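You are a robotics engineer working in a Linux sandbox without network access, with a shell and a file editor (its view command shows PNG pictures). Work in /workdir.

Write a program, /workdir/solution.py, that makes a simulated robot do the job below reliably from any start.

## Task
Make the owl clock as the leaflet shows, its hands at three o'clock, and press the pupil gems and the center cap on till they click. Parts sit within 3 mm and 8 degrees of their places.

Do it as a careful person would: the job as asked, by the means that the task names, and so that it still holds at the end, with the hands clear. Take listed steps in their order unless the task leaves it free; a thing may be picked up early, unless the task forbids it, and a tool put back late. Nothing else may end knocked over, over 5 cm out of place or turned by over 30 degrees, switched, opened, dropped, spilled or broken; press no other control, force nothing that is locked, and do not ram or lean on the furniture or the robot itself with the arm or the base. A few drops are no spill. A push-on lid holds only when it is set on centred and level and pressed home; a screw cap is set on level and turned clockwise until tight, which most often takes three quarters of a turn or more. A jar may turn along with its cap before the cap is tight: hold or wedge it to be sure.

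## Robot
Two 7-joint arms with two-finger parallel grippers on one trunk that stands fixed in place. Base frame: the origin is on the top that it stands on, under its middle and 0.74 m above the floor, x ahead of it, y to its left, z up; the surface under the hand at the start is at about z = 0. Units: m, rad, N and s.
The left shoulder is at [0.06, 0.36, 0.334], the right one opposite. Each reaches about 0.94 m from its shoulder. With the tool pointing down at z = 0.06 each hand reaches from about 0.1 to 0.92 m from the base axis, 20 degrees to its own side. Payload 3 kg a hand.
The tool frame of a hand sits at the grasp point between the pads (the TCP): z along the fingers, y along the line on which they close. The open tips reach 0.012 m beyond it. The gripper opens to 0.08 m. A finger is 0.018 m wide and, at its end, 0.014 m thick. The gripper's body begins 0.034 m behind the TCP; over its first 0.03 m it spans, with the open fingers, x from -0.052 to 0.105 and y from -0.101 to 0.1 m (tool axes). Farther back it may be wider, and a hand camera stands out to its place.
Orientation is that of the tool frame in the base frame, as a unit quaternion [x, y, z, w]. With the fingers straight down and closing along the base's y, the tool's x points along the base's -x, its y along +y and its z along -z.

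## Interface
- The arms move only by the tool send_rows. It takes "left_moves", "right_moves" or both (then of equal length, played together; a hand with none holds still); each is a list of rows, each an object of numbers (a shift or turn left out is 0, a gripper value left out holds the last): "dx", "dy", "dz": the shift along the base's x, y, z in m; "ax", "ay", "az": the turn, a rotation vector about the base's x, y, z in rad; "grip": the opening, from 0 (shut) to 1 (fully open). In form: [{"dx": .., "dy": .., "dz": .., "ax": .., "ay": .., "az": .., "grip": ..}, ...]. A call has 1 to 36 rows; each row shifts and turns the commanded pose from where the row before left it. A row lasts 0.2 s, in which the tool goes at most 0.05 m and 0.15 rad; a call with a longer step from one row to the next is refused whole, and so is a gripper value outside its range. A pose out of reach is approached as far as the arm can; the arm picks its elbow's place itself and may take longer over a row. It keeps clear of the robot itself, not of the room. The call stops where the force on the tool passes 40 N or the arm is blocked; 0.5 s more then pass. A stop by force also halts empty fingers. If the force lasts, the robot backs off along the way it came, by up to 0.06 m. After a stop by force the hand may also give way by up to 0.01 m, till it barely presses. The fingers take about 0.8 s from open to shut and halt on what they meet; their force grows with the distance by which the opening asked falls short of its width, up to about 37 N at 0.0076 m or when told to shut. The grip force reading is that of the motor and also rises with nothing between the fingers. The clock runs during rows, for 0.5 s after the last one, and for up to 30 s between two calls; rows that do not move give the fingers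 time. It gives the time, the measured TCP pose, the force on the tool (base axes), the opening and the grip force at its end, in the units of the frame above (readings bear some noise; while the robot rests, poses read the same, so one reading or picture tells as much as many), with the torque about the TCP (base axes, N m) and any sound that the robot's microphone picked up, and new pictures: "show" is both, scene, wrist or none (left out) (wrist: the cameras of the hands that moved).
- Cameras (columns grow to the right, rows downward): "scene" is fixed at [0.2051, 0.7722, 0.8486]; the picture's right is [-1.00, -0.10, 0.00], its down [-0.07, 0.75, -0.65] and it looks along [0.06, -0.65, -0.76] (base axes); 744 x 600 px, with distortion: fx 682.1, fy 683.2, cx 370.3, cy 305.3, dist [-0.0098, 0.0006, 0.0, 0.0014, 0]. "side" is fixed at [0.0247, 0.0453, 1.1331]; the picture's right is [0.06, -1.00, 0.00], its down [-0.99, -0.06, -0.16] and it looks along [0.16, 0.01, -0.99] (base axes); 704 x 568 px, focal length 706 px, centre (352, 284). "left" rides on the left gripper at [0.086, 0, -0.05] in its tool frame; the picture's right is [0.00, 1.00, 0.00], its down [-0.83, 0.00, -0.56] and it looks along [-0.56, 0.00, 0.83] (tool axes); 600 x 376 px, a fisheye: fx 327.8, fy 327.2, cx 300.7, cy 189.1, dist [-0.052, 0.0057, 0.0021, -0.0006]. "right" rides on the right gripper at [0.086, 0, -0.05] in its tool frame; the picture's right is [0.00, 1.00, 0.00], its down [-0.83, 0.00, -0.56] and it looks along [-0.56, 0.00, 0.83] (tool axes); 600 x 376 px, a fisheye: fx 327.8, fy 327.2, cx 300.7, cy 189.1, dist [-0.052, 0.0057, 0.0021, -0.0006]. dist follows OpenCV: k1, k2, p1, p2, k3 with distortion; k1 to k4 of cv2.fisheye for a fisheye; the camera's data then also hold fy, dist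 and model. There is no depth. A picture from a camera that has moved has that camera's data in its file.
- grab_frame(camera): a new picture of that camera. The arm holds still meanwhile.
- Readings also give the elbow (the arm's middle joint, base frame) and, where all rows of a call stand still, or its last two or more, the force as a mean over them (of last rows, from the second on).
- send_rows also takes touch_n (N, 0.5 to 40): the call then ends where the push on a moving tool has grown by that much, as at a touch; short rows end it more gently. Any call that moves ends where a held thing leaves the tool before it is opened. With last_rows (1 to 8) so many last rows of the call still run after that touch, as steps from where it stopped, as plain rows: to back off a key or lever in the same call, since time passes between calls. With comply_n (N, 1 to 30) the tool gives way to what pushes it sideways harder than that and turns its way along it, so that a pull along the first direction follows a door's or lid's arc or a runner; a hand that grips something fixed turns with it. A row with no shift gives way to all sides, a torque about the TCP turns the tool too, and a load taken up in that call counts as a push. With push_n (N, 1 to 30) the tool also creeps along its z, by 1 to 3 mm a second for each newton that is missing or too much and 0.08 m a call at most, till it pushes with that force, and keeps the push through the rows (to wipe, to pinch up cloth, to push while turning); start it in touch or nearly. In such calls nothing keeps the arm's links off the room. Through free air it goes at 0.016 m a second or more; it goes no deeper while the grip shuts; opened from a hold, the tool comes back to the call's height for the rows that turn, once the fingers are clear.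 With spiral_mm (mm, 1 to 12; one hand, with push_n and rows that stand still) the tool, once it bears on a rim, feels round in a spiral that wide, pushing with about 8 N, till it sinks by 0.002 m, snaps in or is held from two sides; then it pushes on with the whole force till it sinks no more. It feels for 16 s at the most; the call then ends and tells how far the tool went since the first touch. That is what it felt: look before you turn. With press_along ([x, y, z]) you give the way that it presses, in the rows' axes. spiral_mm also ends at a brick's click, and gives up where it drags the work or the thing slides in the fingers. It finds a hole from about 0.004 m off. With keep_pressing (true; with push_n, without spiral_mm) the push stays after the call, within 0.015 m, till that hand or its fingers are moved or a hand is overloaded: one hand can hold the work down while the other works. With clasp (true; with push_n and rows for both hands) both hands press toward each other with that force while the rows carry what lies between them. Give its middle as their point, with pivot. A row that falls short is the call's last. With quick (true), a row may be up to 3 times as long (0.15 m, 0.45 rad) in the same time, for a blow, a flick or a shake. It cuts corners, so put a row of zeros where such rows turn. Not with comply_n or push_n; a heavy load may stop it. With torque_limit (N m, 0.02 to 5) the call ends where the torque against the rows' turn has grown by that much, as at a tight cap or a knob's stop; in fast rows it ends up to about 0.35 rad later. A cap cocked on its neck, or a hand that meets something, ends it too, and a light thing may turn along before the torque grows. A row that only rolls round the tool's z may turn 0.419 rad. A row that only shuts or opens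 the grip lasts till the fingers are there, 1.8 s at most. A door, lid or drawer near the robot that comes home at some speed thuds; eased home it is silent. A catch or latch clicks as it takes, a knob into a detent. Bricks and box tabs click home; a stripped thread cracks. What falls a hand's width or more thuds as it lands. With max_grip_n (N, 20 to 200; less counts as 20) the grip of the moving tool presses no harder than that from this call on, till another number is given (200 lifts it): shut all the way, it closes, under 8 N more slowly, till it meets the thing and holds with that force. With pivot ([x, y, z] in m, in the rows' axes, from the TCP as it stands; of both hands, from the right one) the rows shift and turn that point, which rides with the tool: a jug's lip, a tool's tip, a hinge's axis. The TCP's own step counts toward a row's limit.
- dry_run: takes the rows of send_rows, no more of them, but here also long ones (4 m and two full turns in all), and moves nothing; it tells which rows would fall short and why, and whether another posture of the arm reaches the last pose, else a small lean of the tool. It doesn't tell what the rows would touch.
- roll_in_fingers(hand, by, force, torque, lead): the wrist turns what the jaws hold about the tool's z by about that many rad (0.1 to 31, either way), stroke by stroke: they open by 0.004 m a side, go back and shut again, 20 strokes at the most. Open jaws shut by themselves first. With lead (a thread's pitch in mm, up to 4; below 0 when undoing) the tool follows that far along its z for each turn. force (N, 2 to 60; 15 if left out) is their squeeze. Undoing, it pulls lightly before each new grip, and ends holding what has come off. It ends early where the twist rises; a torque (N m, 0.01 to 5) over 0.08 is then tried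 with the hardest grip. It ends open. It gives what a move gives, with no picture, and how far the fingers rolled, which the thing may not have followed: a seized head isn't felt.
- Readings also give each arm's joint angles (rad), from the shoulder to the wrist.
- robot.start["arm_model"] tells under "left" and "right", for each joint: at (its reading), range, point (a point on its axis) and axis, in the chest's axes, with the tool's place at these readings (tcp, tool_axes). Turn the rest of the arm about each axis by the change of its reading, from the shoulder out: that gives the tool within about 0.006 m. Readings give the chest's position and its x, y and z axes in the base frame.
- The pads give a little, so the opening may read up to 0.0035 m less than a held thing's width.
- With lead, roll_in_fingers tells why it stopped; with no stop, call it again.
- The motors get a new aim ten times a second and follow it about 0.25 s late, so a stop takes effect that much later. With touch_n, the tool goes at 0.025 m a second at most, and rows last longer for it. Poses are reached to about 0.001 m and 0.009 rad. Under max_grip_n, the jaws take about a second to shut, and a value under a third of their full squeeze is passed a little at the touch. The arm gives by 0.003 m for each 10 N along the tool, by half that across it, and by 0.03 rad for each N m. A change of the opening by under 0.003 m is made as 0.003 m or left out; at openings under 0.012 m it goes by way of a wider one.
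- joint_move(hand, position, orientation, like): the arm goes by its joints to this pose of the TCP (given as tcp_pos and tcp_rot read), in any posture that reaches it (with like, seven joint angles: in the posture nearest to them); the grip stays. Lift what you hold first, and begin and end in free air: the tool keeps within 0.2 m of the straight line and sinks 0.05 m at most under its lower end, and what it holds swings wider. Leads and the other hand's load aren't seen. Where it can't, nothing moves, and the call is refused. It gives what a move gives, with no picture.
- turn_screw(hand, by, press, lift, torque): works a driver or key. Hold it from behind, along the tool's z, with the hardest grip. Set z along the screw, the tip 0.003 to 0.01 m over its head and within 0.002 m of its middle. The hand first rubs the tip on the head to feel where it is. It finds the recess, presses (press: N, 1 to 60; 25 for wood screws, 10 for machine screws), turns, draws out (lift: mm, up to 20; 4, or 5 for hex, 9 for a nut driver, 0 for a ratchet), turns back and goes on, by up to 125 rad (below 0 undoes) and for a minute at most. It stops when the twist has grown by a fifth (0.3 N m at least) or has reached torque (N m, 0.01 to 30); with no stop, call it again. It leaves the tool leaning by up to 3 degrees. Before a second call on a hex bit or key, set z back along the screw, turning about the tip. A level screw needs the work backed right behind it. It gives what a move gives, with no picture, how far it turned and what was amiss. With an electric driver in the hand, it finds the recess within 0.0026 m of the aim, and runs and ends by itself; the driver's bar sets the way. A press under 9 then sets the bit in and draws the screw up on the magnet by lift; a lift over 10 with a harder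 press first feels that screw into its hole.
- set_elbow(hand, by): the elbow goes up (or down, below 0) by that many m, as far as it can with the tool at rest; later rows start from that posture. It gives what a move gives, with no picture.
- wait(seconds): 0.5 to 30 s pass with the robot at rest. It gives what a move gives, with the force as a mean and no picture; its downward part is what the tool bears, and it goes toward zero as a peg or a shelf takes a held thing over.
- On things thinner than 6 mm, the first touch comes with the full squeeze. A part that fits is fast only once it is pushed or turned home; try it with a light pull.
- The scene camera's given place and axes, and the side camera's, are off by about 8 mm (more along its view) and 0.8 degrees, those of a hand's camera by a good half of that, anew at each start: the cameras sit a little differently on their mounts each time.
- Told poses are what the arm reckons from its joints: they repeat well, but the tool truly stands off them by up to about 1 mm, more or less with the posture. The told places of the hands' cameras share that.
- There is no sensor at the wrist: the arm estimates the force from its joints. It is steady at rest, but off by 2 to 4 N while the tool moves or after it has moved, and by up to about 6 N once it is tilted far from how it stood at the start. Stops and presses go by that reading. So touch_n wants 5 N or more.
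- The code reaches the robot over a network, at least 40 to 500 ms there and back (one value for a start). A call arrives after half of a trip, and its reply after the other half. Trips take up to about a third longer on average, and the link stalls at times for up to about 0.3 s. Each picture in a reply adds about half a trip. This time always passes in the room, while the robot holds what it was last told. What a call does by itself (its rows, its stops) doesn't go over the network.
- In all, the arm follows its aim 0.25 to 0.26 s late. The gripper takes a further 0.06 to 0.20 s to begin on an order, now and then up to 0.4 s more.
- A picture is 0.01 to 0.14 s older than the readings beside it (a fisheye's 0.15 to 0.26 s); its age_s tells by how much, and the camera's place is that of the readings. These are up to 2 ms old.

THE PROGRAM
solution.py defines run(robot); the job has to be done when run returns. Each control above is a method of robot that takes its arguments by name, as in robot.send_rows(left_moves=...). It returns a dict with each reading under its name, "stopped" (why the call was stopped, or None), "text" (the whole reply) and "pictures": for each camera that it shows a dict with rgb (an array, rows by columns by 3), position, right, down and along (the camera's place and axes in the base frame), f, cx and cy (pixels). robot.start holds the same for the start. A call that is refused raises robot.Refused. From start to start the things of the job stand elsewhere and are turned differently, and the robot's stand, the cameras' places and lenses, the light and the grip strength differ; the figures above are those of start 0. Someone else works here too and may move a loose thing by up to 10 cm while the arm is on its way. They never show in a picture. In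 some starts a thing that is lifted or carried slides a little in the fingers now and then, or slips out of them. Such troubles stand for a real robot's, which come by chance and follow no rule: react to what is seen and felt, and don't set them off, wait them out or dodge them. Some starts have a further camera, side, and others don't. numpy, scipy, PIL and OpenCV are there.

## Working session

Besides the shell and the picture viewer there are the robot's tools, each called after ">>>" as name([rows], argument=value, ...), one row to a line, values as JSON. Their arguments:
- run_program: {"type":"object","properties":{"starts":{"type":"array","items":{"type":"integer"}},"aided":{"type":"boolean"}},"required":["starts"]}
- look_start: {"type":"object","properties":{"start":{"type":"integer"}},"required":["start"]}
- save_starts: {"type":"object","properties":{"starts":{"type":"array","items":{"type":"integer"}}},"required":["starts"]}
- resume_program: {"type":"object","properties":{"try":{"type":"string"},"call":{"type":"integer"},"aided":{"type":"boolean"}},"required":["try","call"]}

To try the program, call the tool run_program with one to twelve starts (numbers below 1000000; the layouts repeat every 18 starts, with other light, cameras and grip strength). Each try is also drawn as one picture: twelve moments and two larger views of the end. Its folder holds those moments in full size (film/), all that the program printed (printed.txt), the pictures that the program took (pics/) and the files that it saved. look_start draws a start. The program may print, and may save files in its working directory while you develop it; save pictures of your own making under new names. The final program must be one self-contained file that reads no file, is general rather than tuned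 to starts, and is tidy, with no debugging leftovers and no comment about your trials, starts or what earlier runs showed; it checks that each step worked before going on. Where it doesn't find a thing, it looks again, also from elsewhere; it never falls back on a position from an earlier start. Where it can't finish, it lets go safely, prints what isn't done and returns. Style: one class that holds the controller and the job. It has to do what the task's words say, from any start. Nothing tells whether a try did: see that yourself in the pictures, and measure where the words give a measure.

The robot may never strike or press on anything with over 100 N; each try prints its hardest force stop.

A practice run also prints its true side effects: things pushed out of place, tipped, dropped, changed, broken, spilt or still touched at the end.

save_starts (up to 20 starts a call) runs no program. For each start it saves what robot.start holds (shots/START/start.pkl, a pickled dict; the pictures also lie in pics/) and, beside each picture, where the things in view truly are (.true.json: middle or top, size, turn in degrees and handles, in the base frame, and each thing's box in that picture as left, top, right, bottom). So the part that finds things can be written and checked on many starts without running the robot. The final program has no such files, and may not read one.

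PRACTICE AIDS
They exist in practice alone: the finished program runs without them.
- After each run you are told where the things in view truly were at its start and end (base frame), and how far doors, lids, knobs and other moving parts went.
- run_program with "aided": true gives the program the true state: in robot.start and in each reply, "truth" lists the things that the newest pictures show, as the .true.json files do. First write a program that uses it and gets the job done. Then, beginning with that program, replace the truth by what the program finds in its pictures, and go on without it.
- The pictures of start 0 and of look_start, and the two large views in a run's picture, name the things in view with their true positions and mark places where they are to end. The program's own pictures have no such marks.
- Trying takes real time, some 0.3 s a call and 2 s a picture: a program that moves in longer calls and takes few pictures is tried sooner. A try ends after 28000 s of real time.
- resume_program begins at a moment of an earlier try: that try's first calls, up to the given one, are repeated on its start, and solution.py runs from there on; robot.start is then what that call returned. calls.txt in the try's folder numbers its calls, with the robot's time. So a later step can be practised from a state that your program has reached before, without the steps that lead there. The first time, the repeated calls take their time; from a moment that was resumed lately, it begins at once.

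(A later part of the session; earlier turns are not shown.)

```bash
cd /workdir && ls runs | tail -12 && cat dev/brief.sh && wc -l src/*.py && dev/brief.sh runs/015_start27 150 | grep -v "PUT_ON.*True\|snap\|FELL" | head -100
```

```text
014_start31
014_start32
014_start34
015_start22
015_start24
015_start27
015_start31
015_start37
015_start41
015_start44
015_start46
015_start53
#!/bin/bash
# short view of a run's log
grep -E "PLAN|PICK.*False|LAY|PUT_ON|INSERT.*False|SEATED.*False|DO_STEP.*False|REFUSED|REACH|SEARCH|FORGET|FIND_OWL|DRAG|PRESS|FOLLOW|spira|heard|snap|thud|FELL|MAKE_ROOM.*True|GUIDE|UNFIN|Error|INSPECT.*False|blocked|left the|40 N" $1/log.txt | sed -e 's/  */ /g' | cut -c1-${2:-170}
   66 src/10_head.py
   25 src/30_class.py
   38 src/40_geom.py
  107 src/45_shape.py
  140 src/50_arm.py
  111 src/60_move.py
  166 src/70_see.py
  192 src/75_find.py
  148 src/80_plan.py
  143 src/82_look.py
  293 src/85_job.py
    4 src/99_run.py
 1433 total
 8 #4 FIND_OWL .. -> pic0
 86 #50 PLAN wing[426. 398.1 8.9] h61 l0 -> way(left True tot1.1 g0.5 w33 at[430. 405. 24.] z[0.0, -0.0, -1.0] yaw61)
 133 #90 PLAN wing[ 417.6 -176.3 8.7] h83 l0 -> way(left True tot1.1 g0.5 w33 at[ 419. -168. 24.] z[0.0, -0.0, -1.0] yaw-97)
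 180 #130 PLAN foot[260.8 208.6 8.8] h104 l0 -> way(right True tot0.6 g0.5 w36 at[262. 206. 24.] z[-0.0, -0.0, -1.0] yaw104)
 219 #158 send r False push_=12 spira=3.5 z47.3 [0. 0. 0.] [0. 0. 0.] F[ 0. -0.3 1.6] w34.8
 232 #170 PLAN foot[134.6 202.5 -0.5] h-132 l0 -> way(right True tot3.4 g1.5 w23 at[137. 205. 16.] z[-0.22, 0.2, -0.96] yaw-42)
 245 #177 PICK foot[134.5 202.7 -0.4] h-132 l0 -> False
 256 #185 PLAN foot[134.5 202.4 -0.4] h-132 l0 -> way(right False tot2.9 g2.6 w23 at[139. 204. 17.] z[-0.48, 0.43, -0.76] yaw-42)
 281 #206 FOLLOW_HOLD pic49 -> True
 291 #214 LAY foot -> None
 299 #221 PLAN foot[ 329.1 -192.2 8.7] h-2 l0 -> way(right True tot1.5 g0.5 w23 at[ 326. -192. 24.] z[-0.0, 0.0, -1.0] yaw88)
 341 #258 PLAN beak[319.4 -69.3 8.6] h20 l0 -> way(right True tot0.5 g0.5 w23 at[325. -67. 24.] z[0.0, -0.0, -1.0] yaw20)
 379 #295 PLAN yellow eye[393.8 -73.2 8.8] h109 l0 -> way(right True tot0.5 g0.5 w52 at[394. -73. 24.] z[0.0, -0.0, -1.0] yaw42)
 419 #332 PLAN teal eye[389.9 217.8 9. ] h168 l0 -> way(right True tot0.6 g0.5 w52 at[390. 218. 24.] z[0.0, -0.0, -1.0] yaw55)
 460 #369 PLAN gem[309.8 225.7 8.6] h159 l0 -> way(right True tot0.6 g0.5 w18 at[310. 226. 24.] z[-0.0, -0.0, -1.0] yaw92)
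 492 #397 send r False push_=12 spira=3.5 z58.1 [0. 0. 0.] [0. 0. 0.] F[0.6 1.2 1.3] w18.0
 510 #409 PLAN gem[302.8 305. 8.4] h89 l0 -> way(right True tot0.9 g0.5 w18 at[303. 305. 24.] z[-0.0, 0.0, -1.0] yaw-158)
 546 #438 send r False push_=12 spira=3.5 z58.4 [0. 0. 0.] [0. 0. 0.] F[-0.5 1.2 1.7] w17.2
 557 #449 PLAN hour hand[174.1 -49.4 8.4] h-165 l0 -> way(left True tot0.7 g0.5 w17 at[174. -49. 24.] z[-0.0, -0.0, -1.0] yaw172)
 612 #493 PLAN minute hand[ 88.8 -106.7 -0. ] h130 l0 -> way(left True tot1.2 g0.6 w17 at[ 88. -103. 14.] z[-0.0, -0.0, -1.0] yaw108)
 632 #511 REPLY joint_move stopped (left hand): the held thing left the tool; the commanded pose is now the measured 
 634 #511 REACH way(left tot0.3 g0.0 w0 at[291. 79. 58.] z[0.0, -0.0, -1.0] yaw-23) -> False
 634 #511 PUT_ON minute hand -> False
 637 #513 LAY minute hand -> None
 652 #520 PLAN minute hand[139.7 -69.4 2.4] h-180 l22 TILTED -> way(left False tot3.0 g2.7 w17 at[140. -72. 17.] z[-0.1, 0.14, -0.99] yaw154)
 681 #544 LAY minute hand -> None
 689 #551 PLAN minute hand[383.6 -66.4 8.8] h-3 l9 TILTED -> way(left False tot1.3 g1.2 w17 at[383. -66. 25.] z[-0.13, 0.07, -0.99] yaw-26)
 716 #575 LAY minute hand -> None
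 724 #582 PLAN minute hand[387.5 -72. 8.9] h-3 l0 -> way(left True tot0.6 g0.5 w17 at[388. -72. 24.] z[0.0, -0.0, -1.0] yaw19)
 746 #602 FOLLOW_HOLD pic141 -> True
 777 #626 GUIDE .. -> None
 794 #638 GUIDE .. -> None
 808 #651 GUIDE .. -> None
 813 #655 SEATED minute hand[288.7 81.3 43.6] h-1 l0 -> False
 828 #667 GUIDE .. -> None
 833 #671 SEATED minute hand[288.7 81.3 44. ] h-1 l0 -> False
 845 #680 PLAN cap[ 320.3 -124.2 8.7] h48 l0 -> way(left True tot0.5 g0.5 w16 at[ 320. -124. 24.] z[0.0, 0.0, -1.0] yaw-64)
 880 #713 SEATED minute hand[288.8 81.5 43.7] h-1 l0 -> False
 884 #716 SEATED minute hand[288.6 81.8 44. ] h-1 l0 -> False
 888 #719 SEATED minute hand[288.9 81.8 43.9] h-1 l0 -> False
 892 #722 SEATED minute hand[288.6 81.8 43.9] h-1 l0 -> False
 897 #725 SEATED minute hand[288.8 81.6 43.9] h-1 l0 -> False
 901 #728 SEATED minute hand[288.6 81.8 44. ] h-1 l0 -> False
 906 #731 SEATED minute hand[288.8 81.9 43.9] h-1 l0 -> False
 910 #734 SEATED minute hand[288.6 81.9 43.9] h-1 l0 -> False
 914 #737 SEATED minute hand[288.8 81.5 43.9] h-1 l0 -> False
 919 #740 SEATED minute hand[288.7 81.6 43.8] h-1 l0 -> False
 922 #743 SEATED minute hand[288.2 81.4 43.7] h-1 l0 -> False
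 922 #743 SEATED gem[398. 113.2 42.5] h-1 l0 -> False
 927 #746 SEATED minute hand[288.6 81.8 43.9] h-1 l0 -> False
 933 #749 SEATED minute hand[289. 81.6 43.7] h-1 l0 -> False
 945 #755 SEATED minute hand[288.6 81.8 43.4] h-1 l0 -> False
 945 #755 UNFINISHED -> ..
```

```bash
cd /workdir && cat src/10_head.py src/30_class.py src/40_geom.py src/45_shape.py src/50_arm.py
```

```text
"""Builds the owl clock of the leaflet, part by part, with two arms and their hand cameras."""
from collections import namedtuple
from types import SimpleNamespace as Record

import cv2
import numpy as np
from scipy.optimize import least_squares
from scipy.sparse.csgraph import shortest_path
from scipy.spatial.transform import Rotation

MM = 0.001
UP = np.array([0.0, 0.0, 1.0])
HANDS = ("left", "right")

# The robot: tool axes with the fingers down, and the hand camera in the tool frame.
DOWN = np.diag([-1.0, 1.0, -1.0])
LENS = np.array([0.086, 0.0, -0.05])
GAZE = np.array([-0.562, 0.0, 0.827])
MOUNT_SLACK = np.array([3 * MM, 3 * MM, 6 * MM, 0.01, 0.01, 0.01])
FULL_OPENING = 0.08
TIP, PAD = 12.3 * MM, 8.5 * MM
TIP_GAP, JAW_GAP, SQUEEZE, WALL = 2 * MM, 5 * MM, 1.2 * MM, 9 * MM
PUSH_FORCE, PRESS_FORCE = 12, 20
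TRAVEL_HEIGHT = 0.115
AWKWARD, CRAMPED = 7, 100
HEADINGS, PITCHES = np.arange(16) * np.pi / 8, (-0.35, -0.15, 0, 0.15, 0.3, 0.5, 0.7, 0.9)

# The room: where the leaflet, the front wall and its shelf begin, and how far the right wall and the parts
# may be from the board's middle.
LEAFLET_FOOT = 0.495
ROOM_DEPTH = 0.68
SHELF_FRONT, SHELF_BOTTOM = 0.37, 0.66
WALL_DISTANCE, TABLE_REACH = 0.71, 0.55
LEAFLET_WIDTH, LEAFLET_SLOPE = 0.42, 1.37
BOARD_TOP, DIAL_TOP = 0.009, 0.034
OWL_HOME = np.array([-0.034, 0.0, 0.0])
BOARD_COLOUR = np.array([1.088, 1.02, 0.9], np.float32)

# How far a thing's pose may be off, along and about x, y and z: if it lies flat, if it may lie any way,
# if it is on its pegs, and (in the tool's axes) if it has slid between the fingers.
FLAT = np.array([5 * MM, 5 * MM, 0.7 * MM, 0.003, 0.003, 0.2])
ANY_WAY = np.array([5 * MM, 5 * MM, 5 * MM, 0.2, 0.2, 0.2])
PEGGED = np.array([0.4 * MM, 0.4 * MM, 3 * MM, 0.02, 0.02, 0.15])
SLIDE = np.array([3 * MM, 0.2 * MM, 3 * MM, 0.01, 0.1, 0.01])

# Colours, in a plane of log RGB that leaves out brightness: hue and its spread in degrees, least and full strength,
# and the difference between the channels below which a dark pixel counts less.
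CHROMA = np.array([[0.816, 0.0], [-0.408, 0.707], [-0.408, -0.707]], np.float32)
COLOURS = {"purple": (-75, 22, 0.1, 0.28, 20), "pink": (-26, 17, 0.06, 0.2, 30), "orange": (33, 9, 0.5, 0.75, 20),
           "yellow": (53, 9, 0.35, 0.65, 20), "teal": (179, 18, 0.12, 0.32, 20), "red": (-2, 10, 0.22, 0.45, 20),
           "blue": (-145, 18, 0.1, 0.32, 12), "gold": (42, 15, 0.5, 0.75, 20)}

# The leaflet's steps, in order: the part, its place on the owl in mm (from the dial's middle, x toward the head,
# y to the left, z up), its turn in degrees, the top of its pegs, and whether it is pressed till it clicks.
PLATE = -0.4
Step = namedtuple("Step", "name place turn peg click", defaults=(0, 8.3, False))
STEPS = (
    Step("wing", (13.9, 75.45, PLATE), -2), Step("wing", (13.9, -75.45, PLATE), 2),
    Step("foot", (-73.2, 30, PLATE)), Step("foot", (-73.2, -30, PLATE)),
    Step("beak", (72.5, 0, PLATE)),
    Step("yellow eye", (109.1, 34, PLATE), peg=17.3), Step("teal eye", (109.1, -34, PLATE), peg=17.3),
    Step("gem", (109.1, 34, PLATE + 9), peg=17.3, click=True), Step("gem", (109.1, -34, PLATE + 9), peg=17.3, click=True),
    Step("hour hand", (0, 0, 0.8), -90, 28), Step("minute hand", (0, 0, 9.8), 0, 28),
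    Step("cap", (0, 0, 18.8), peg=28, click=True),
)
POINTERS = ("hour hand", "minute hand")


class OwlClock:
    """Moves the arms, reads the pictures and does the job."""

    def __init__(self, robot):
        self.robot = robot
        self.state = robot.start
        self.random = np.random.default_rng(0)
        self.arms = {hand: self.arm_model(hand) for hand in HANDS}
        self.aim = {hand: self.tool(hand) for hand in HANDS}
        self.mount = {hand: np.zeros(6) for hand in HANDS}
        self.active = None
        self.owl = None
        self.leaflet = (-1.0, 1.0)
        self.wall = -0.53
        self.gains = {hand: np.ones(3, np.float32) for hand in HANDS}
        self.body = self.owl_shape()
        self.kinds = self.part_shapes()
        self.board = None
        self.parts = []
        self.held = None
        self.clicked = False
        self.failures = []
        self.doubted = []

    # ------------------------------------------------------------------ poses

    @staticmethod
    def pose(place=(0, 0, 0), axes=np.eye(3)):
        """The 4 x 4 pose with this origin and these axes."""
        pose = np.eye(4)
        pose[:3, :3], pose[:3, 3] = axes, place
        return pose

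    @staticmethod
    def turn(x=0.0, y=0.0, z=0.0):
        return Rotation.from_rotvec([x, y, z]).as_matrix()

    @staticmethod
    def placed(pose, points):
        return np.asarray(points) @ pose[:3, :3].T + pose[:3, 3]

    @staticmethod
    def heading(pose):
        return np.arctan2(pose[1, 0], pose[0, 0])

    @staticmethod
    def lean(pose):
        return np.arccos(np.clip(pose[2, 2], -1, 1))

    def moved(self, pose, shift, turn=(0, 0, 0)):
        """The pose shifted along, and turned on the spot about, the base's axes."""
        return self.pose(pose[:3, 3] + shift, self.turn(*turn) @ pose[:3, :3])

    def laid(self, pose, level):
        """The pose brought to a level, and to lie flat."""
        return self.pose([*pose[:2, 3], level], self.turn(z=self.heading(pose)))

    @staticmethod
    def offset(start, end):
        """The shift and the turn, in base axes, that lead from one pose to another."""
        return np.r_[end[:3, 3] - start[:3, 3], Rotation.from_matrix(end[:3, :3] @ start[:3, :3].T).as_rotvec()]

    # ------------------------------------------------------------------ shapes, built of convex solids

    @staticmethod
    def circle(radius, x=0.0, y=0.0, count=40):
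        angle = np.arange(count) * 2 * np.pi / count
        return np.c_[np.cos(angle), np.sin(angle)] * radius + [x, y]

    @staticmethod
    def box(x0, x1, y0, y1):
        return np.array([[x0, y0], [x1, y0], [x1, y1], [x0, y1]], float)

    @staticmethod
    def solid(outline, *levels):
        """The corners, in metres, of an outline given in millimetres at these heights."""
        return np.vstack([np.c_[outline, np.full(len(outline), level)] for level in levels]) * MM

    @staticmethod
    def cloud(solids):
        """Points along the edges of these solids."""
        return np.vstack([np.linspace(corners, np.roll(corners, 1, 0), 1 + 70 // len(corners), False).reshape(-1, 3)
                          for corners in solids])

    @staticmethod
    def lattice(*values):
        """Every combination of these values, one in a row."""
        return np.stack(np.meshgrid(*values, indexing="ij"), -1).reshape(-1, len(values))

    def plan_view(self, solids, pose, cell, corner, shape):
        """The cells of a grid (rows along x, columns along y) that these solids cover."""
        mask = np.zeros(shape, np.uint8)
        for solid in solids:
            cells = (self.placed(pose, solid)[:, 1::-1] - corner[::-1]) / cell
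            cv2.fillConvexPoly(mask, cv2.convexHull(np.round(8 * cells).astype(np.int32)), 1, shift=3)
        return mask

    def fingers(self, opening):
        """Both fingers in the tool frame, each as a tip and a shank."""
        gap = opening / 2 / MM
        tip = np.vstack([self.solid(self.box(-9, 9, gap, gap + 12), 10), self.solid(self.box(-10, 10, gap, gap + 18), -10)])
        shank = np.vstack([self.solid(self.box(-10, 10, gap + 3, gap + 18), -10), self.solid(self.box(-11, 11, gap + 3, gap + 27), -45)])
        return [solid * [1, side, 1] for solid in (tip, shank) for side in (1, -1)]

    def owl_shape(self):
        """The body as layers of (look, solids), about the dial's middle, with x toward the head."""
        circle, box, solid = self.circle, self.box, self.solid

        def peg(x, y, height):
            return np.vstack([solid(circle(2.9, x, y, 16), PLATE, height - 1.5), solid(circle(1.4, x, y, 16), height)])

        ear = np.vstack([[[143, 38], [120, 71]], circle(3, 157.4, 68.7, 12)])
        branch = np.vstack([circle(6, x, y, 16) for x in (-84.9, -71) for y in (53.9, -53.9)])
        plate = [circle([95.4, 91.8], 10, 0, 72), [[60, 70], [143, 71.5], [143, -71.5], [60, -70]], ear, ear * [1, -1], branch]
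        ticks = [solid(box(45.1, 49.9, -half, half), 0) @ self.turn(z=hour * np.pi / 6)
                 for hour, half in enumerate([1.25, 0.75, 0.75] * 4)]
        pegs = [peg(78, 0, 8.3), peg(67, 0, 8.3)] + [
            peg(x, side * y, height) for side in (1, -1)
            for x, y, height in ((109.1, 34, 17.3), (35.9, 74.7, 8.3), (-8.1, 76.2, 8.3), (-73.2, 39, 8.3), (-73.2, 21, 8.3))]
        return [("dark", [solid(outline, PLATE - 9, PLATE) for outline in plate]), ("light", [solid(circle(52.1, count=72), 0)]),
                ("dark", ticks), ("light", pegs), ("dark", [solid(circle(5.9), 0, 0.8), peg(0, 0, 28)])]

    def part_shapes(self):
        """The kinds of part, each about the middle of its holes at its underside, as it lies on the owl.

        A grip is a pair of opposite places on the part's side, in millimetres; a rough one only serves to move it about,
        as does the one across its faces.
        """
        circle, solid = self.circle, self.solid

        def kind(look, solids, holes, grips, face=None, round=False, rough=()):
            model = [(look, face or solids)] + [("dark", [solid(circle(3.35, *at, 24), 9) for at in holes])] * bool(holes)
            cloud = self.cloud(face or solids)
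            plan = self.plan_view(face or solids, np.eye(4), MM, (-0.06, -0.06), (120, 120))
            middle = np.r_[(np.argwhere(plan).mean(0) - 60) * MM, cloud[:, 2].mean()]
            walls = [[np.linspace([*place, 0.5], [*place, 8.5], 10) for place in grip] for grip in (*grips, *rough)]
            walls += [[np.linspace([0, -4, level], [0, 4, level], 10) for level in (0, 9)]] * bool(holes)
            return Record(look=look, solids=solids, model=model, cloud=cloud, skin=self.cloud(solids), middle=middle,
                          area=plan.sum() * MM ** 2, walls=np.array(walls) * MM, true_grips=len(grips), round=round, small=not holes)

        def across(radius):
            return [(place, -place) for place in circle(radius, count=16)[:8]]

        def clock_hand(look, root, tip):
            blade = [[5, root], [tip - 6, 3], [tip, 0], [tip - 6, -3], [5, -root]]
            return kind(look, [solid(circle(9), 0, 9), solid(blade, 0, 1.6)], [(0, 0)], across(8.6)[1::2], rough=across(9.2)[::2])

        def eye(look):
            return kind(look, [solid(circle(26), 0, 9)], [(0, 0)], across(26), [solid(circle(20), 9)], round=True)

        cos, sin = circle(1, count=64).T
        wing = np.c_[53.85 * cos - 4, sin * (15.8 + 4.7 * cos)]
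        foot = [np.vstack([circle(4, x, y, 16) for x in (4, -5) for y in (14, -14)])] + [circle(6.3, -8.9, y, 24) for y in (-11.8, 0, 11.8)]
        askew = [((-3.6 + x, y), (-3.6 - x, -y)) for x, side in ((14, 5), (13, 13), (7, 18)) for y in (side, -side)]
        beak = [[16.25, 0], [9.5, 11.75], [1.6, 11.75], [-18.15, 0], [1.6, -11.75], [9.5, -11.75]]
        gem = np.vstack([solid(circle(radius), level) for radius, level in ((8.8, 0), (9.2, 8.7), (5, 13.1))])
        cap = np.vstack([solid(circle(radius), level) for radius, level in ((7.8, 0), (7.8, 8.8), (7, 12.2), (4.8, 13.5), (2, 14.4))])
        return {
            "wing": kind("purple", [solid(wing, 0, 9)], [(22, 0), (-22, 0)], [((8, 16.45), (8, -16.45))]),
            "foot": kind("pink", [solid(outline, 0, 9) for outline in foot], [(0, 9), (0, -9)],
                         [((8, 0), (-15.2, 0)), ((-3, 18), (-3, -18))], rough=askew),
            "beak": kind("orange", [solid(beak, 0, 9)], [(5.5, 0), (-5.5, 0)],
                         [((5.5, 11.75), (5.5, -11.75))], rough=[((9.5, 11.75), (-3, -9)), ((9.5, -11.75), (-3, 9))]),
            "yellow eye": eye("yellow"), "teal eye": eye("teal"),
            "hour hand": clock_hand("red", 3.7, 30), "minute hand": clock_hand("blue", 3.2, 44),
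            "cap": kind("gold", [cap], [], across(8), round=True),
            "gem": kind("dark", [gem], [], across(9.2), round=True),
        }

    # ------------------------------------------------------------------ the arms' geometry

    @staticmethod
    def balls(start, end, count, radius, guard=0.0):
        """A row of balls: centre, radius, and the radius by which the robot keeps them off its arms' bases."""
        return [(*centre, radius, radius + guard) for centre in np.linspace(start, end, count)]

    @staticmethod
    def other(hand):
        return HANDS[hand == "left"]

    def arm_model(self, hand):
        """Joint axes of an arm, and balls that cover its links."""
        told = self.robot.start["arm_model"][hand]
        chest = np.array(self.robot.start["chest position"])
        point, axis = np.array(told["point"]) + chest, np.array(told["axis"])
        axis /= np.linalg.norm(axis, axis=1)[:, None]
        tool = self.pose(told["tcp"] + chest, Rotation.from_matrix(np.array(told["tool_axes"]).T).as_matrix())
        shoulder, upper, elbow, wrist = point[1:5]
        fore = axis[4] * np.sign(axis[4] @ (wrist - elbow))
        x, y = shoulder[:2]

        def on_tool(start, end, *size):
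            return self.balls(*self.placed(tool, [start, end]), *size)

        links = {
            0: self.balls(shoulder - 0.062 * axis[1], shoulder + 0.062 * axis[1], 3, 0.07),
            2: self.balls(0.7 * shoulder + 0.3 * upper, upper, 4, 0.06)
            + self.balls(elbow - 0.055 * axis[3], elbow + 0.055 * axis[3], 3, 0.058),
            4: self.balls(wrist - 0.35 * fore, wrist - 0.2 * fore, 3, 0.06)
            + self.balls(wrist - 0.13 * fore, wrist, 3, 0.045),
            5: self.balls(wrist - 0.07 * axis[5], wrist + 0.07 * axis[5], 3, 0.05, 0.008)
            + on_tool((0, 0, -0.215), (0, 0, -0.215), 1, 0.052),
            6: on_tool((0, 0, -0.17), (0, 0, -0.125), 2, 0.048) + on_tool((0, -0.07, -0.068), (0, 0.07, -0.068), 5, 0.036, 0.008)
            + on_tool((0.055, 0, -0.11), (0.092, 0, -0.06), 3, 0.024, -0.02),
        }
        base = (self.balls((x, y, 0.19), (x, y, 0.26), 2, 0.066) + self.balls((x, y, 0.06), (x - 0.08, y, 0.06), 2, 0.09)
                + self.balls((x, y, 0.13), (x, y, 0.13), 1, 0.082) + self.balls((x - 0.11, y - 0.05, 0), (x - 0.11, y + 0.05, 0), 2, 0.06))
        return Record(point=point, axis=axis, tool=tool, rest=np.array(told["at"]), range=np.array(told["range"]),
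                      balls=np.vstack(list(links.values())), base=np.array(base),
                      link=np.concatenate([[joint] * len(balls) for joint, balls in links.items()]))

    def link_poses(self, hand, angles):
        """How far each link has moved from its start, for many postures at once: turns and shifts."""
        arm = self.arms[hand]
        turn, shift, turns, shifts = np.tile(np.eye(3), (len(angles), 1, 1)), np.zeros((len(angles), 3)), [], []
        for joint in range(7):
            own = Rotation.from_rotvec((angles[:, joint] - arm.rest[joint])[:, None] * arm.axis[joint]).as_matrix()
            shift = shift + np.einsum("nij,nj->ni", turn, arm.point[joint] - own @ arm.point[joint])
            turn = turn @ own
            turns.append(turn)
            shifts.append(shift)
        return np.stack(turns, 1), np.stack(shifts, 1)

    def tool_at(self, hand, angles):
        turns, shifts = self.link_poses(hand, angles[None])
        return self.pose(shifts[0, 6], turns[0, 6]) @ self.arms[hand].tool

    def solve(self, hand, poses, angles, steps=40):
        """Joint angles for many tool poses, by damped steps from the given ones, and which of them arrive."""
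        arm = self.arms[hand]
        low, high = arm.range[:, 0] + 0.05, arm.range[:, 1] - 0.05
        for _ in range(steps):
            turns, shifts = self.link_poses(hand, angles)
            tip = turns[:, 6] @ arm.tool[:3, 3] + shifts[:, 6]
            twist = Rotation.from_matrix(poses[:, :3, :3] @ (turns[:, 6] @ arm.tool[:3, :3]).transpose(0, 2, 1))
            error = np.c_[poses[:, :3, 3] - tip, 0.3 * twist.as_rotvec()]
            axes = np.einsum("nkij,kj->nki", turns, arm.axis)
            levers = tip[:, None] - np.einsum("nkij,kj->nki", turns, arm.point) - shifts
            slope = np.concatenate([np.cross(axes, levers), 0.3 * axes], 2)
            pull = np.einsum("nki,ni->nk", slope, error)
            slope *= ~((angles <= low) & (pull < 0) | (angles >= high) & (pull > 0))[..., None]
            step = (slope @ np.linalg.solve(slope.transpose(0, 2, 1) @ slope + 3e-4 * np.eye(6), error[..., None]))[..., 0]
            angles = np.clip(angles + step / np.maximum(1, 2 * np.abs(step).max(1))[:, None], low, high)
        return angles, np.linalg.norm(error, axis=1) < MM

    def covering(self, hand, angles):
        """The balls that cover an arm for many postures."""
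        arm = self.arms[hand]
        turns, shifts = self.link_poses(hand, angles)
        centres = np.einsum("nkij,kj->nki", turns[:, arm.link], arm.balls[:, :3]) + shifts[:, arm.link]
        return np.concatenate([centres, np.tile(arm.balls[:, 3:], (len(angles), 1, 1))], 2)

    def clearance(self, hand, angles, idle=None, floor=-0.03):
        """The arm's distance from the robot, the leaflet, the walls and the level `floor`, for many postures."""
        def gap(these, those, guarded=True):
            apart = np.linalg.norm(these[:, :, None, :3] - those[..., None, :, :3], axis=-1)
            return (apart - these[:, :, None, 3 + guarded] - those[..., None, :, 3]).min((1, 2))

        arm, partner = self.arms[hand], self.other(hand)
        balls = self.covering(hand, angles).astype(np.float32)
        idle = self.joints(partner) if idle is None else idle
        mast = (self.balls((0, 0, 0.025), (0, 0, 0.025), 1, 0.05) + self.balls((0.05, 0, 0.088), (-0.08, 0, 0.088), 5, 0.028)
                + self.balls((0, 0, 0.12), (-0.13, 0, 0.83), 16, 0.026) + self.balls((-0.13, -0.08, 0.88), (-0.13, 0.08, 0.88), 3, 0.07))
        around = np.vstack([self.arms[partner].base, self.covering(partner, idle[None])[0]]).astype(np.float32)
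        x, y, z, radius, _ = balls.transpose(2, 0, 1)
        leaflet = np.maximum(0.808 * (LEAFLET_FOOT - x) + 0.589 * z, np.maximum(self.leaflet[0] - y, y - self.leaflet[1]))
        walls = np.minimum(np.minimum(ROOM_DEPTH - x, y - self.wall), np.maximum(SHELF_FRONT - x, SHELF_BOTTOM - z))
        room = np.minimum(np.minimum(leaflet, walls) + 0.015, z - floor) - radius
        return np.min([gap(balls[:, arm.link > 0], np.float32(mast), False), gap(balls[:, arm.link > 0], around),
                       gap(balls[:, arm.link >= 4], arm.base), gap(balls[:, arm.link >= 5], balls[:, arm.link <= 2]),
                       room[:, arm.link > 0].min(1)], 0)

    def rest_posture(self, hand):
        """The arm drawn up and turned away from the work, as far as the wall lets it."""
        for away, twist in ((-1.2, 0), (-1.2, 0.8), (-0.4, 0), (-0.15, 0), (0, 0)):
            angles = np.array([away, -0.6, twist, 2.6, 0.0, 1.14, -np.pi / 2])
            balls = self.covering(hand, angles[None])[0]
            if (balls[:, 1] - balls[:, 3]).min() > self.wall + 0.05:
                break
        return angles

    def strain(self, hand, angles):
        """How awkward postures are: twisted, near a joint's end, or near something; from CRAMPED on, too near."""
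        arm = self.arms[hand]
        spare = np.minimum(angles - arm.range[:, 0], arm.range[:, 1] - angles)
        room = self.clearance(hand, angles, self.rest_posture(self.other(hand)))
        return (angles ** 2 @ [0.03, 0.05, 0.2, 0, 0.15, 0, 0.01] + 4 * np.maximum(0.25 - spare, 0).sum(1)
                + 90 * np.maximum(0.045 - room, 0) + CRAMPED * (room < 0.015))

    def postures(self, hand, poses, seeds=8):
        """The easiest posture for each tool pose, and its strain: infinite where there is none."""
        arm = self.arms[hand]
        side = arm.axis[0, 2]
        bearing = np.arctan2(*(poses[:, :3, 3] - arm.point[0]).T[1::-1])
        roll = side * (bearing - np.arctan2(-poses[:, 0, 1], poses[:, 1, 1]))
        best, least = np.tile([0.0, 0.2, 0.0, 2.4, 0.0, 0.5, 0.0], (len(poses), 1)), np.full(len(poses), np.inf)
        best[:, 0], best[:, 6] = side * bearing, (roll + 1.25 * np.pi) % (2 * np.pi) - 1.25 * np.pi
        chosen = np.arange(len(poses))
        for widest in (1.3, 0.9):
            spread = np.tile(np.linspace(0, widest, seeds), len(chosen))[:, None] * [0.8, 0.4, 1, 0.2, 1.6, 0.4, 1.6]
            start = np.repeat(best[chosen], seeds, 0) + spread * self.random.normal(size=spread.shape)
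            angles, arrived = self.solve(hand, np.repeat(poses[chosen], seeds, 0), np.clip(start, *arm.range.T))
            cost = np.where(arrived, self.strain(hand, angles), np.inf).reshape(-1, seeds)
            best[chosen], least[chosen] = angles[cost.argmin(1) + seeds * np.arange(len(chosen))], cost.min(1)
            chosen = np.flatnonzero((least > 1.5) & (least < CRAMPED + AWKWARD))
            if least.min() < 0.7 or not len(chosen):
                break
        return best, np.where(least < CRAMPED, least, np.inf)
```

```bash
cd /workdir && cat src/60_move.py src/70_see.py
```

```text
    # ------------------------------------------------------------------ moving

    def tool(self, hand):
        return self.pose(self.state[hand + "_tcp_pos"], Rotation.from_quat(self.state[hand + "_tcp_rot"]).as_matrix())

    def joints(self, hand):
        return np.array(self.state[hand + "_joint angles"])

    def opening(self, hand):
        return self.state[hand + "_opening"]

    def note(self, reply):
        """Keeps a call's readings, and whether a click was heard."""
        self.state = reply
        self.clicked |= any(sound in str(reply.get("heard")) for sound in ("snap", "click"))

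    def rows(self, hand, goal, stride=0.04):
        """Rows that lead the commanded pose straight to the goal."""
        way = self.offset(self.aim[hand], goal)
        count = int(min(36, max(np.linalg.norm(way[:3]) / stride, np.linalg.norm(way[3:]) / 0.12) + 1))
        return [dict(zip(("dx", "dy", "dz", "ax", "ay", "az"), map(float, way / count)))] * count

    def send(self, hand, rows, goal=None, **options):
        """Plays rows; true if they ran through and the tool stands at the goal."""
        self.note(self.robot.send_rows(**{hand + "_moves": rows}, **options))
        arrived = (goal is not None and not self.state["stopped"]
                   and np.linalg.norm(self.offset(self.tool(hand), goal) * [1, 1, 1, 0.1, 0.1, 0.1]) < 4 * MM)
        self.aim[hand] = goal if arrived else self.tool(hand)
        return arrived

    def glide(self, hand, goal, stride=0.04, **options):
        return self.send(hand, self.rows(hand, goal, stride), goal, **options)

    def jaws(self, hand, width, **options):
        self.send(hand, [{"grip": float(np.clip(width / FULL_OPENING, 0, 1))}], self.aim[hand], **options)

    def route(self, hand, goal):
        """Postures that lead the arm to the goal on clear straight lines in joint space; none if there is no way."""
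        start = self.joints(hand)
        ends = np.array([start, goal])
        lifted = [self.moved(self.tool_at(hand, angles), shift) for angles in ends
                  for shift in ((0, 0, 0.06), (0.05, 0, 0.15), (0.12, 0, 0.1))]
        near = self.solve(hand, np.array(lifted), np.repeat(ends, 3, 0))[0]
        between = start + (goal - start) * self.random.uniform(0, 1, (150, 7)) + self.random.normal(0, 0.4, (150, 7)) - [0, 0.3, 0, 0.3, 0, 0, 0]
        nodes = np.vstack([ends, near, np.clip(between, *(self.arms[hand].range + [0.1, -0.1]).T)])
        room = self.clearance(hand, nodes, floor=0.05)
        needed = min(0.03, room[0] - 0.004, room[1] - 0.004)
        nodes = nodes[room > needed]
        length = np.linalg.norm((nodes[:, None] - nodes) * [1, 1, 1, 1, 0.5, 0.5, 0.2], axis=2) + 0.5
        lowest = min(TRAVEL_HEIGHT, self.tool(hand)[2, 3], self.tool_at(hand, goal)[2, 3]) - 0.012
        for _ in range(300):
            distance, previous = shortest_path(length, indices=1, return_predecessors=True)
            if np.isinf(distance[0]):
                break
            path = [0]
            while path[-1] != 1:
                path.append(previous[path[-1]])
            for a, b in zip(path, path[1:]):
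                line = np.linspace(nodes[a], nodes[b], int(12 * length[a, b]))
                turns, shifts = self.link_poses(hand, line)
                height = (turns[:, 6] @ self.arms[hand].tool[:3, 3] + shifts[:, 6])[:, 2]
                if self.clearance(hand, line, floor=0.05).min() < needed or height.min() < lowest:
                    length[a, b] = length[b, a] = np.inf
                    break
            else:
                return list(nodes[path[1:]])
        return []

    def hop(self, hand, angles, halvings=2):
        """A short move by the joints or, where the robot refuses that, in halves and in the end by rows."""
        pose = self.tool_at(hand, angles)
        try:
            self.note(self.robot.joint_move(hand=hand, position=pose[:3, 3].tolist(), like=angles.tolist(),
                                            orientation=Rotation.from_matrix(pose[:3, :3]).as_quat().tolist()))
        except self.robot.Refused:
            if not halvings:
                return self.glide(hand, pose)
            return all(self.hop(hand, end, halvings - 1) for end in ((self.joints(hand) + angles) / 2, angles))
        self.aim[hand] = self.tool(hand) if self.state["stopped"] else pose
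        return not self.state["stopped"]

    def swing(self, hand, goal):
        """Takes the arm to a posture through free air; false if it doesn't get there."""
        path = self.route(hand, goal) or self.route(hand, goal)
        for node in path:
            start = self.joints(hand)
            pieces = int(np.abs((node - start) * [1, 1, 1, 1, 0.7, 0.7, 0.2]).max() / 1.1) + 1
            if not all(self.hop(hand, angles) for angles in np.linspace(start, node, pieces + 1)[1:]):
                return False
        return bool(path)

    def rise(self, hand):
        """Lifts the tool straight up to the height at which it travels."""
        if self.aim[hand][2, 3] < TRAVEL_HEIGHT - 0.005:
            self.glide(hand, self.moved(self.aim[hand], UP * (TRAVEL_HEIGHT - self.aim[hand][2, 3])), 0.025)

    def park(self, hand):
        self.rise(hand)
        if np.abs(self.joints(hand) - self.rest_posture(hand)).max() > 0.3:
            self.swing(hand, self.rest_posture(hand))

    def reach(self, way):
        """Brings an arm to the posture in which a way begins, with the other arm parked; remembers a failure."""
        self.park(self.other(way.hand))
        self.active = way.hand
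        self.rise(way.hand)
        arrived = self.swing(way.hand, way.above)
        if not arrived and (self.held is None or self.holding()):
            self.failures.append((way.hand, way.pose))
        return arrived

    # ------------------------------------------------------------------ pictures

    def snap(self, hand):
        """A picture from a hand's camera, once the arm has settled."""
        self.note(self.robot.wait(seconds=0.5))
        return self.picture(self.robot.grab_frame(camera=hand)["pictures"][hand], hand, self.tool(hand), self.opening(hand))

    def picture(self, told, hand, tool, opening):
        axes = Rotation.from_matrix(np.array([told["right"], told["down"], told["along"]]).T).as_matrix()
        rgb = cv2.GaussianBlur(np.asarray(told["rgb"], np.float32), (0, 0), 0.6)
        rim = (rgb.max(2) < 2).astype(np.uint8)
        rim[:3] = rim[-3:] = rim[:, :3] = rim[:, -3:] = 1
        return Record(rgb=rgb, rim=rim, hand=hand, tool=tool, opening=opening, told=self.pose(told["position"], axes),
                      focal=np.array([told["f"], told["fy"]]), middle=np.array([told["cx"], told["cy"]]),
                      bend=np.r_[told["dist"][::-1], 1.0])

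    def camera(self, picture):
        """The camera's pose, put right by what is known of its mount."""
        mount = self.mount[picture.hand]
        return picture.told @ self.pose(mount[:3], self.turn(*mount[3:]))

    def project(self, picture, points):
        camera = self.camera(picture)
        local = (points - camera[:3, 3]) @ camera[:3, :3]
        radius = np.hypot(local[..., 0], local[..., 1]) + 1e-12
        angle = np.minimum(np.arctan2(radius, local[..., 2]), 1.7)
        return local[..., :2] * (angle * np.polyval(picture.bend, angle ** 2) / radius)[..., None] * picture.focal + picture.middle

    def rays(self, picture, pixels):
        """Unit directions, in base axes, in which the camera sees these pixels."""
        flat = (pixels - picture.middle) / picture.focal
        angle = bent = np.linalg.norm(flat, axis=-1, keepdims=True) + 1e-12
        for _ in range(6):
            angle = bent / np.polyval(picture.bend, angle ** 2)
        return np.concatenate([flat / bent * np.sin(angle), np.cos(angle)], -1) @ self.camera(picture)[:3, :3].T

    @staticmethod
    def sample(image, pixels):
        return cv2.remap(image, pixels.astype(np.float32), None, cv2.INTER_LINEAR)

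    def hulls(self, picture, solids, pose):
        """The outline of each convex solid: its corners in space and in the picture."""
        for solid in solids:
            corners = self.placed(pose, solid)
            pixels = self.project(picture, corners)
            order = cv2.convexHull(pixels.astype(np.float32), returnPoints=False)[:, 0]
            yield corners[order], pixels[order]

    def shadow(self, picture, solids, pose, margin=0):
        """The pixels that these solids cover, with a margin in pixels."""
        mask = np.zeros(picture.rgb.shape[:2], np.uint8)
        for _, pixels in self.hulls(picture, solids, pose):
            outline = np.round(8 * pixels).astype(np.int32)
            cv2.fillConvexPoly(mask, outline, 1, shift=3)
            if margin:
                cv2.polylines(mask, [outline], True, 1, 2 * margin, shift=3)
        return mask

    def cue(self, picture, look, rgb):
        """How much these colours have this look: dark, light, coloured, paler than wood, or like a kind of part."""
        rgb = rgb * self.gains[picture.hand]
        if look in ("dark", "light"):
            return np.log(rgb + 6).mean(-1) * (1.5 if look == "light" else -1.5)
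        chroma = np.log(rgb + 6) @ CHROMA
        if look == "coloured":
            return np.linalg.norm(chroma, axis=-1)
        if look == "pale":
            return -3.5 * np.clip(chroma[..., 0], 0.1, 0.5)
        hue, spread, least, full, vivid = COLOURS[look]
        off = (np.degrees(np.arctan2(chroma[..., 1], chroma[..., 0])) - hue + 180) % 360 - 180
        strength = (np.linalg.norm(chroma, axis=-1) - least) / (full - least)
        return np.clip([strength, 2 - np.abs(off) / spread, (np.ptp(rgb, axis=-1) / vivid - 0.4) / 0.6], 0, 1).prod(0)

    def blind(self, picture):
        """The pixels that show the camera's own fingers, or nothing."""
        return self.shadow(picture, self.fingers(picture.opening), picture.tool, 4) | picture.rim

    def contour(self, picture, model, pose, blind):
        """Points on the visible outlines of a model's layers, with their outward normals in the picture."""
        facing = self.camera(picture)[:3, 3] - pose[:3, 3]
        facing = pose[:3, 2] @ facing / np.linalg.norm(facing)
        for look, solids in model[::-1]:
            if np.ptp(solids[0][:, 2]) == 0 and facing < 0.3:
                continue
            points, normals = [], []
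            for corners, pixels in self.hulls(picture, solids, pose):
                sides = np.roll(pixels, -1, 0) - pixels
                length = np.linalg.norm(sides, axis=1)
                ends = np.cumsum(length)
                along = np.linspace(0, ends[-1], int(ends[-1] / max(2.0, ends[-1] / 120)) + 2)[1:-1]
                side = np.searchsorted(ends, along)
                share = ((ends[side] - along) / length[side])[:, None]
                points.append(share * corners[side] + (1 - share) * corners[(side + 1) % len(corners)])
                normals.append(sides[side, ::-1] * [1, -1] / length[side, None])
            points, normals = np.vstack(points), np.vstack(normals)
            if len(points):
                pixels, own = self.project(picture, points), self.shadow(picture, solids, pose)
                clear = self.sample(1 - blind, pixels[None])[0] > self.sample(own, (pixels + 2.5 * normals)[None])[0]
                if clear.any():
                    yield look, points[clear], normals[clear], pixels[clear]
            blind = blind | self.shadow(picture, solids, pose, 2)

    def edges(self, picture, model, pose, reach, blind):
        """For each outline point: its place, its normal, and where along that the edge is seen (or nan)."""
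        steps = np.arange(-reach - 1.5, reach + 2, 0.5)
        found = [np.zeros((0, 6))]
        for look, points, normals, pixels in self.contour(picture, model, pose, blind):
            profile = self.sample(picture.rgb, pixels[:, None] + steps[:, None] * normals[:, None])
            cue = self.cue(picture, look, profile)
            if look in COLOURS and self.lean(pose) > 0.6:
                shade = self.cue(picture, "dark", profile)
                cue = np.maximum(cue, np.clip(1.5 * (shade - shade.min(1, keepdims=True)) - 0.5, 0, 0.9))
            slope = np.linalg.norm(profile[:, 2:] - profile[:, :-2], axis=2)
            before, peak, after = slope[:, 1:-3], slope[:, 2:-2], slope[:, 3:-1]
            rise = cue[:, :-6] - cue[:, 6:]
            score = np.where((peak >= before) & (peak > after) & (rise > 0.25), rise * np.sqrt(peak), 0)
            best = np.arange(len(score)), (score / (1 + (steps[3:-3] / reach) ** 2)).argmax(1)
            shift = steps[3:-3][best[1]] + 0.25 * (before - after)[best] / np.minimum((before + after - 2 * peak)[best], -1e-6)
            found.append(np.c_[points, normals, np.where(score[best] > 0, shift + (pixels * normals).sum(1), np.nan)])
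        found = np.vstack(found)
        return found[:, :3], found[:, 3:5], found[:, 5]

    def fit(self, model, pose, pictures, slack, reaches=(10, 5, 3, 2), cover=None, axes=np.eye(3), calibrate=False):
        """Moves a model till its outlines lie on the pictures' edges.

        `slack` is how far it may be off, along and about `axes`; `cover` gives for each picture the pixels that other
        things hide. Returns the pose, the share of the outline that is borne out (in all, and in each picture), the number
        of points that are, and by how many pixels each point misses its edge.
        """
        start, count = pose, len(pictures)
        frame = np.kron(np.eye(2), axes)
        stiffness = np.diag(np.r_[np.zeros(6), (MOUNT_SLACK if calibrate else np.full(6, 1e-7)) ** -2.0,
                                  np.tile([(0.3 * MM) ** -2] * 3 + [0.2 ** -2], count)])
        stiffness[:6, :6] = frame @ np.diag(np.asarray(slack, float) ** -2) @ frame.T
        extra = np.zeros((count, 4))
        hidden = [self.blind(picture) | (cover[k] if cover else 0) for k, picture in enumerate(pictures)]
        for reach in reaches:
            seen = []
            for k, picture in enumerate(pictures):
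                shifted = self.moved(pose, extra[k, :3])
                points, normals, edge = self.edges(picture, model, shifted, reach, hidden[k])
                seen.append((self.placed(np.linalg.inv(shifted), points), normals, edge))
            for _ in range(3):
                mount = self.mount[pictures[0].hand]
                curvature = stiffness.copy()
                pull = -stiffness @ np.r_[self.offset(start, pose), mount * calibrate, extra.ravel()]
                misses = []
                for k, (picture, (points, normals, edge)) in enumerate(zip(pictures, seen)):
                    points, camera = self.placed(pose, points) + extra[k, :3], self.camera(picture)
                    along = (self.project(picture, points + 1e-5 * np.eye(4, 3)[:, None]) * normals).sum(2)
                    gradient, miss = (along[:3] - along[3]).T / 1e-5, np.nan_to_num(edge - along[3] - extra[k, 3], nan=1e3)
                    slope = np.zeros((len(points), len(pull)))
                    slope[:, :12] = np.c_[gradient, np.cross(points - pose[:3, 3], gradient), -gradient @ picture.told[:3, :3],
                                          -np.cross(points - camera[:3, 3], gradient) @ picture.told[:3, :3]]
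                    slope[:, 12 + 4 * k:16 + 4 * k] = np.c_[gradient, np.ones(len(points))]
                    weight = 2 / (1 + (miss / (0.4 * reach)) ** 2) ** 2
                    curvature += slope.T * weight @ slope
                    pull += slope.T @ (weight * miss)
                    misses.append(miss)
                step = np.linalg.solve(curvature, pull)
                pose, extra = self.moved(pose, step[:3], step[3:6]), extra + step[12:].reshape(count, 4)
                self.mount[pictures[0].hand] = mount + step[6:12] * calibrate
        shares = [(np.abs(miss) < 1).sum() / max(len(miss), 1) for miss in misses]
        misses = np.abs(np.concatenate(misses))
        return Record(pose=pose, support=(misses < 1).sum() / max(len(misses), 1), shares=shares, points=(misses < 1).sum(), misses=misses)
```

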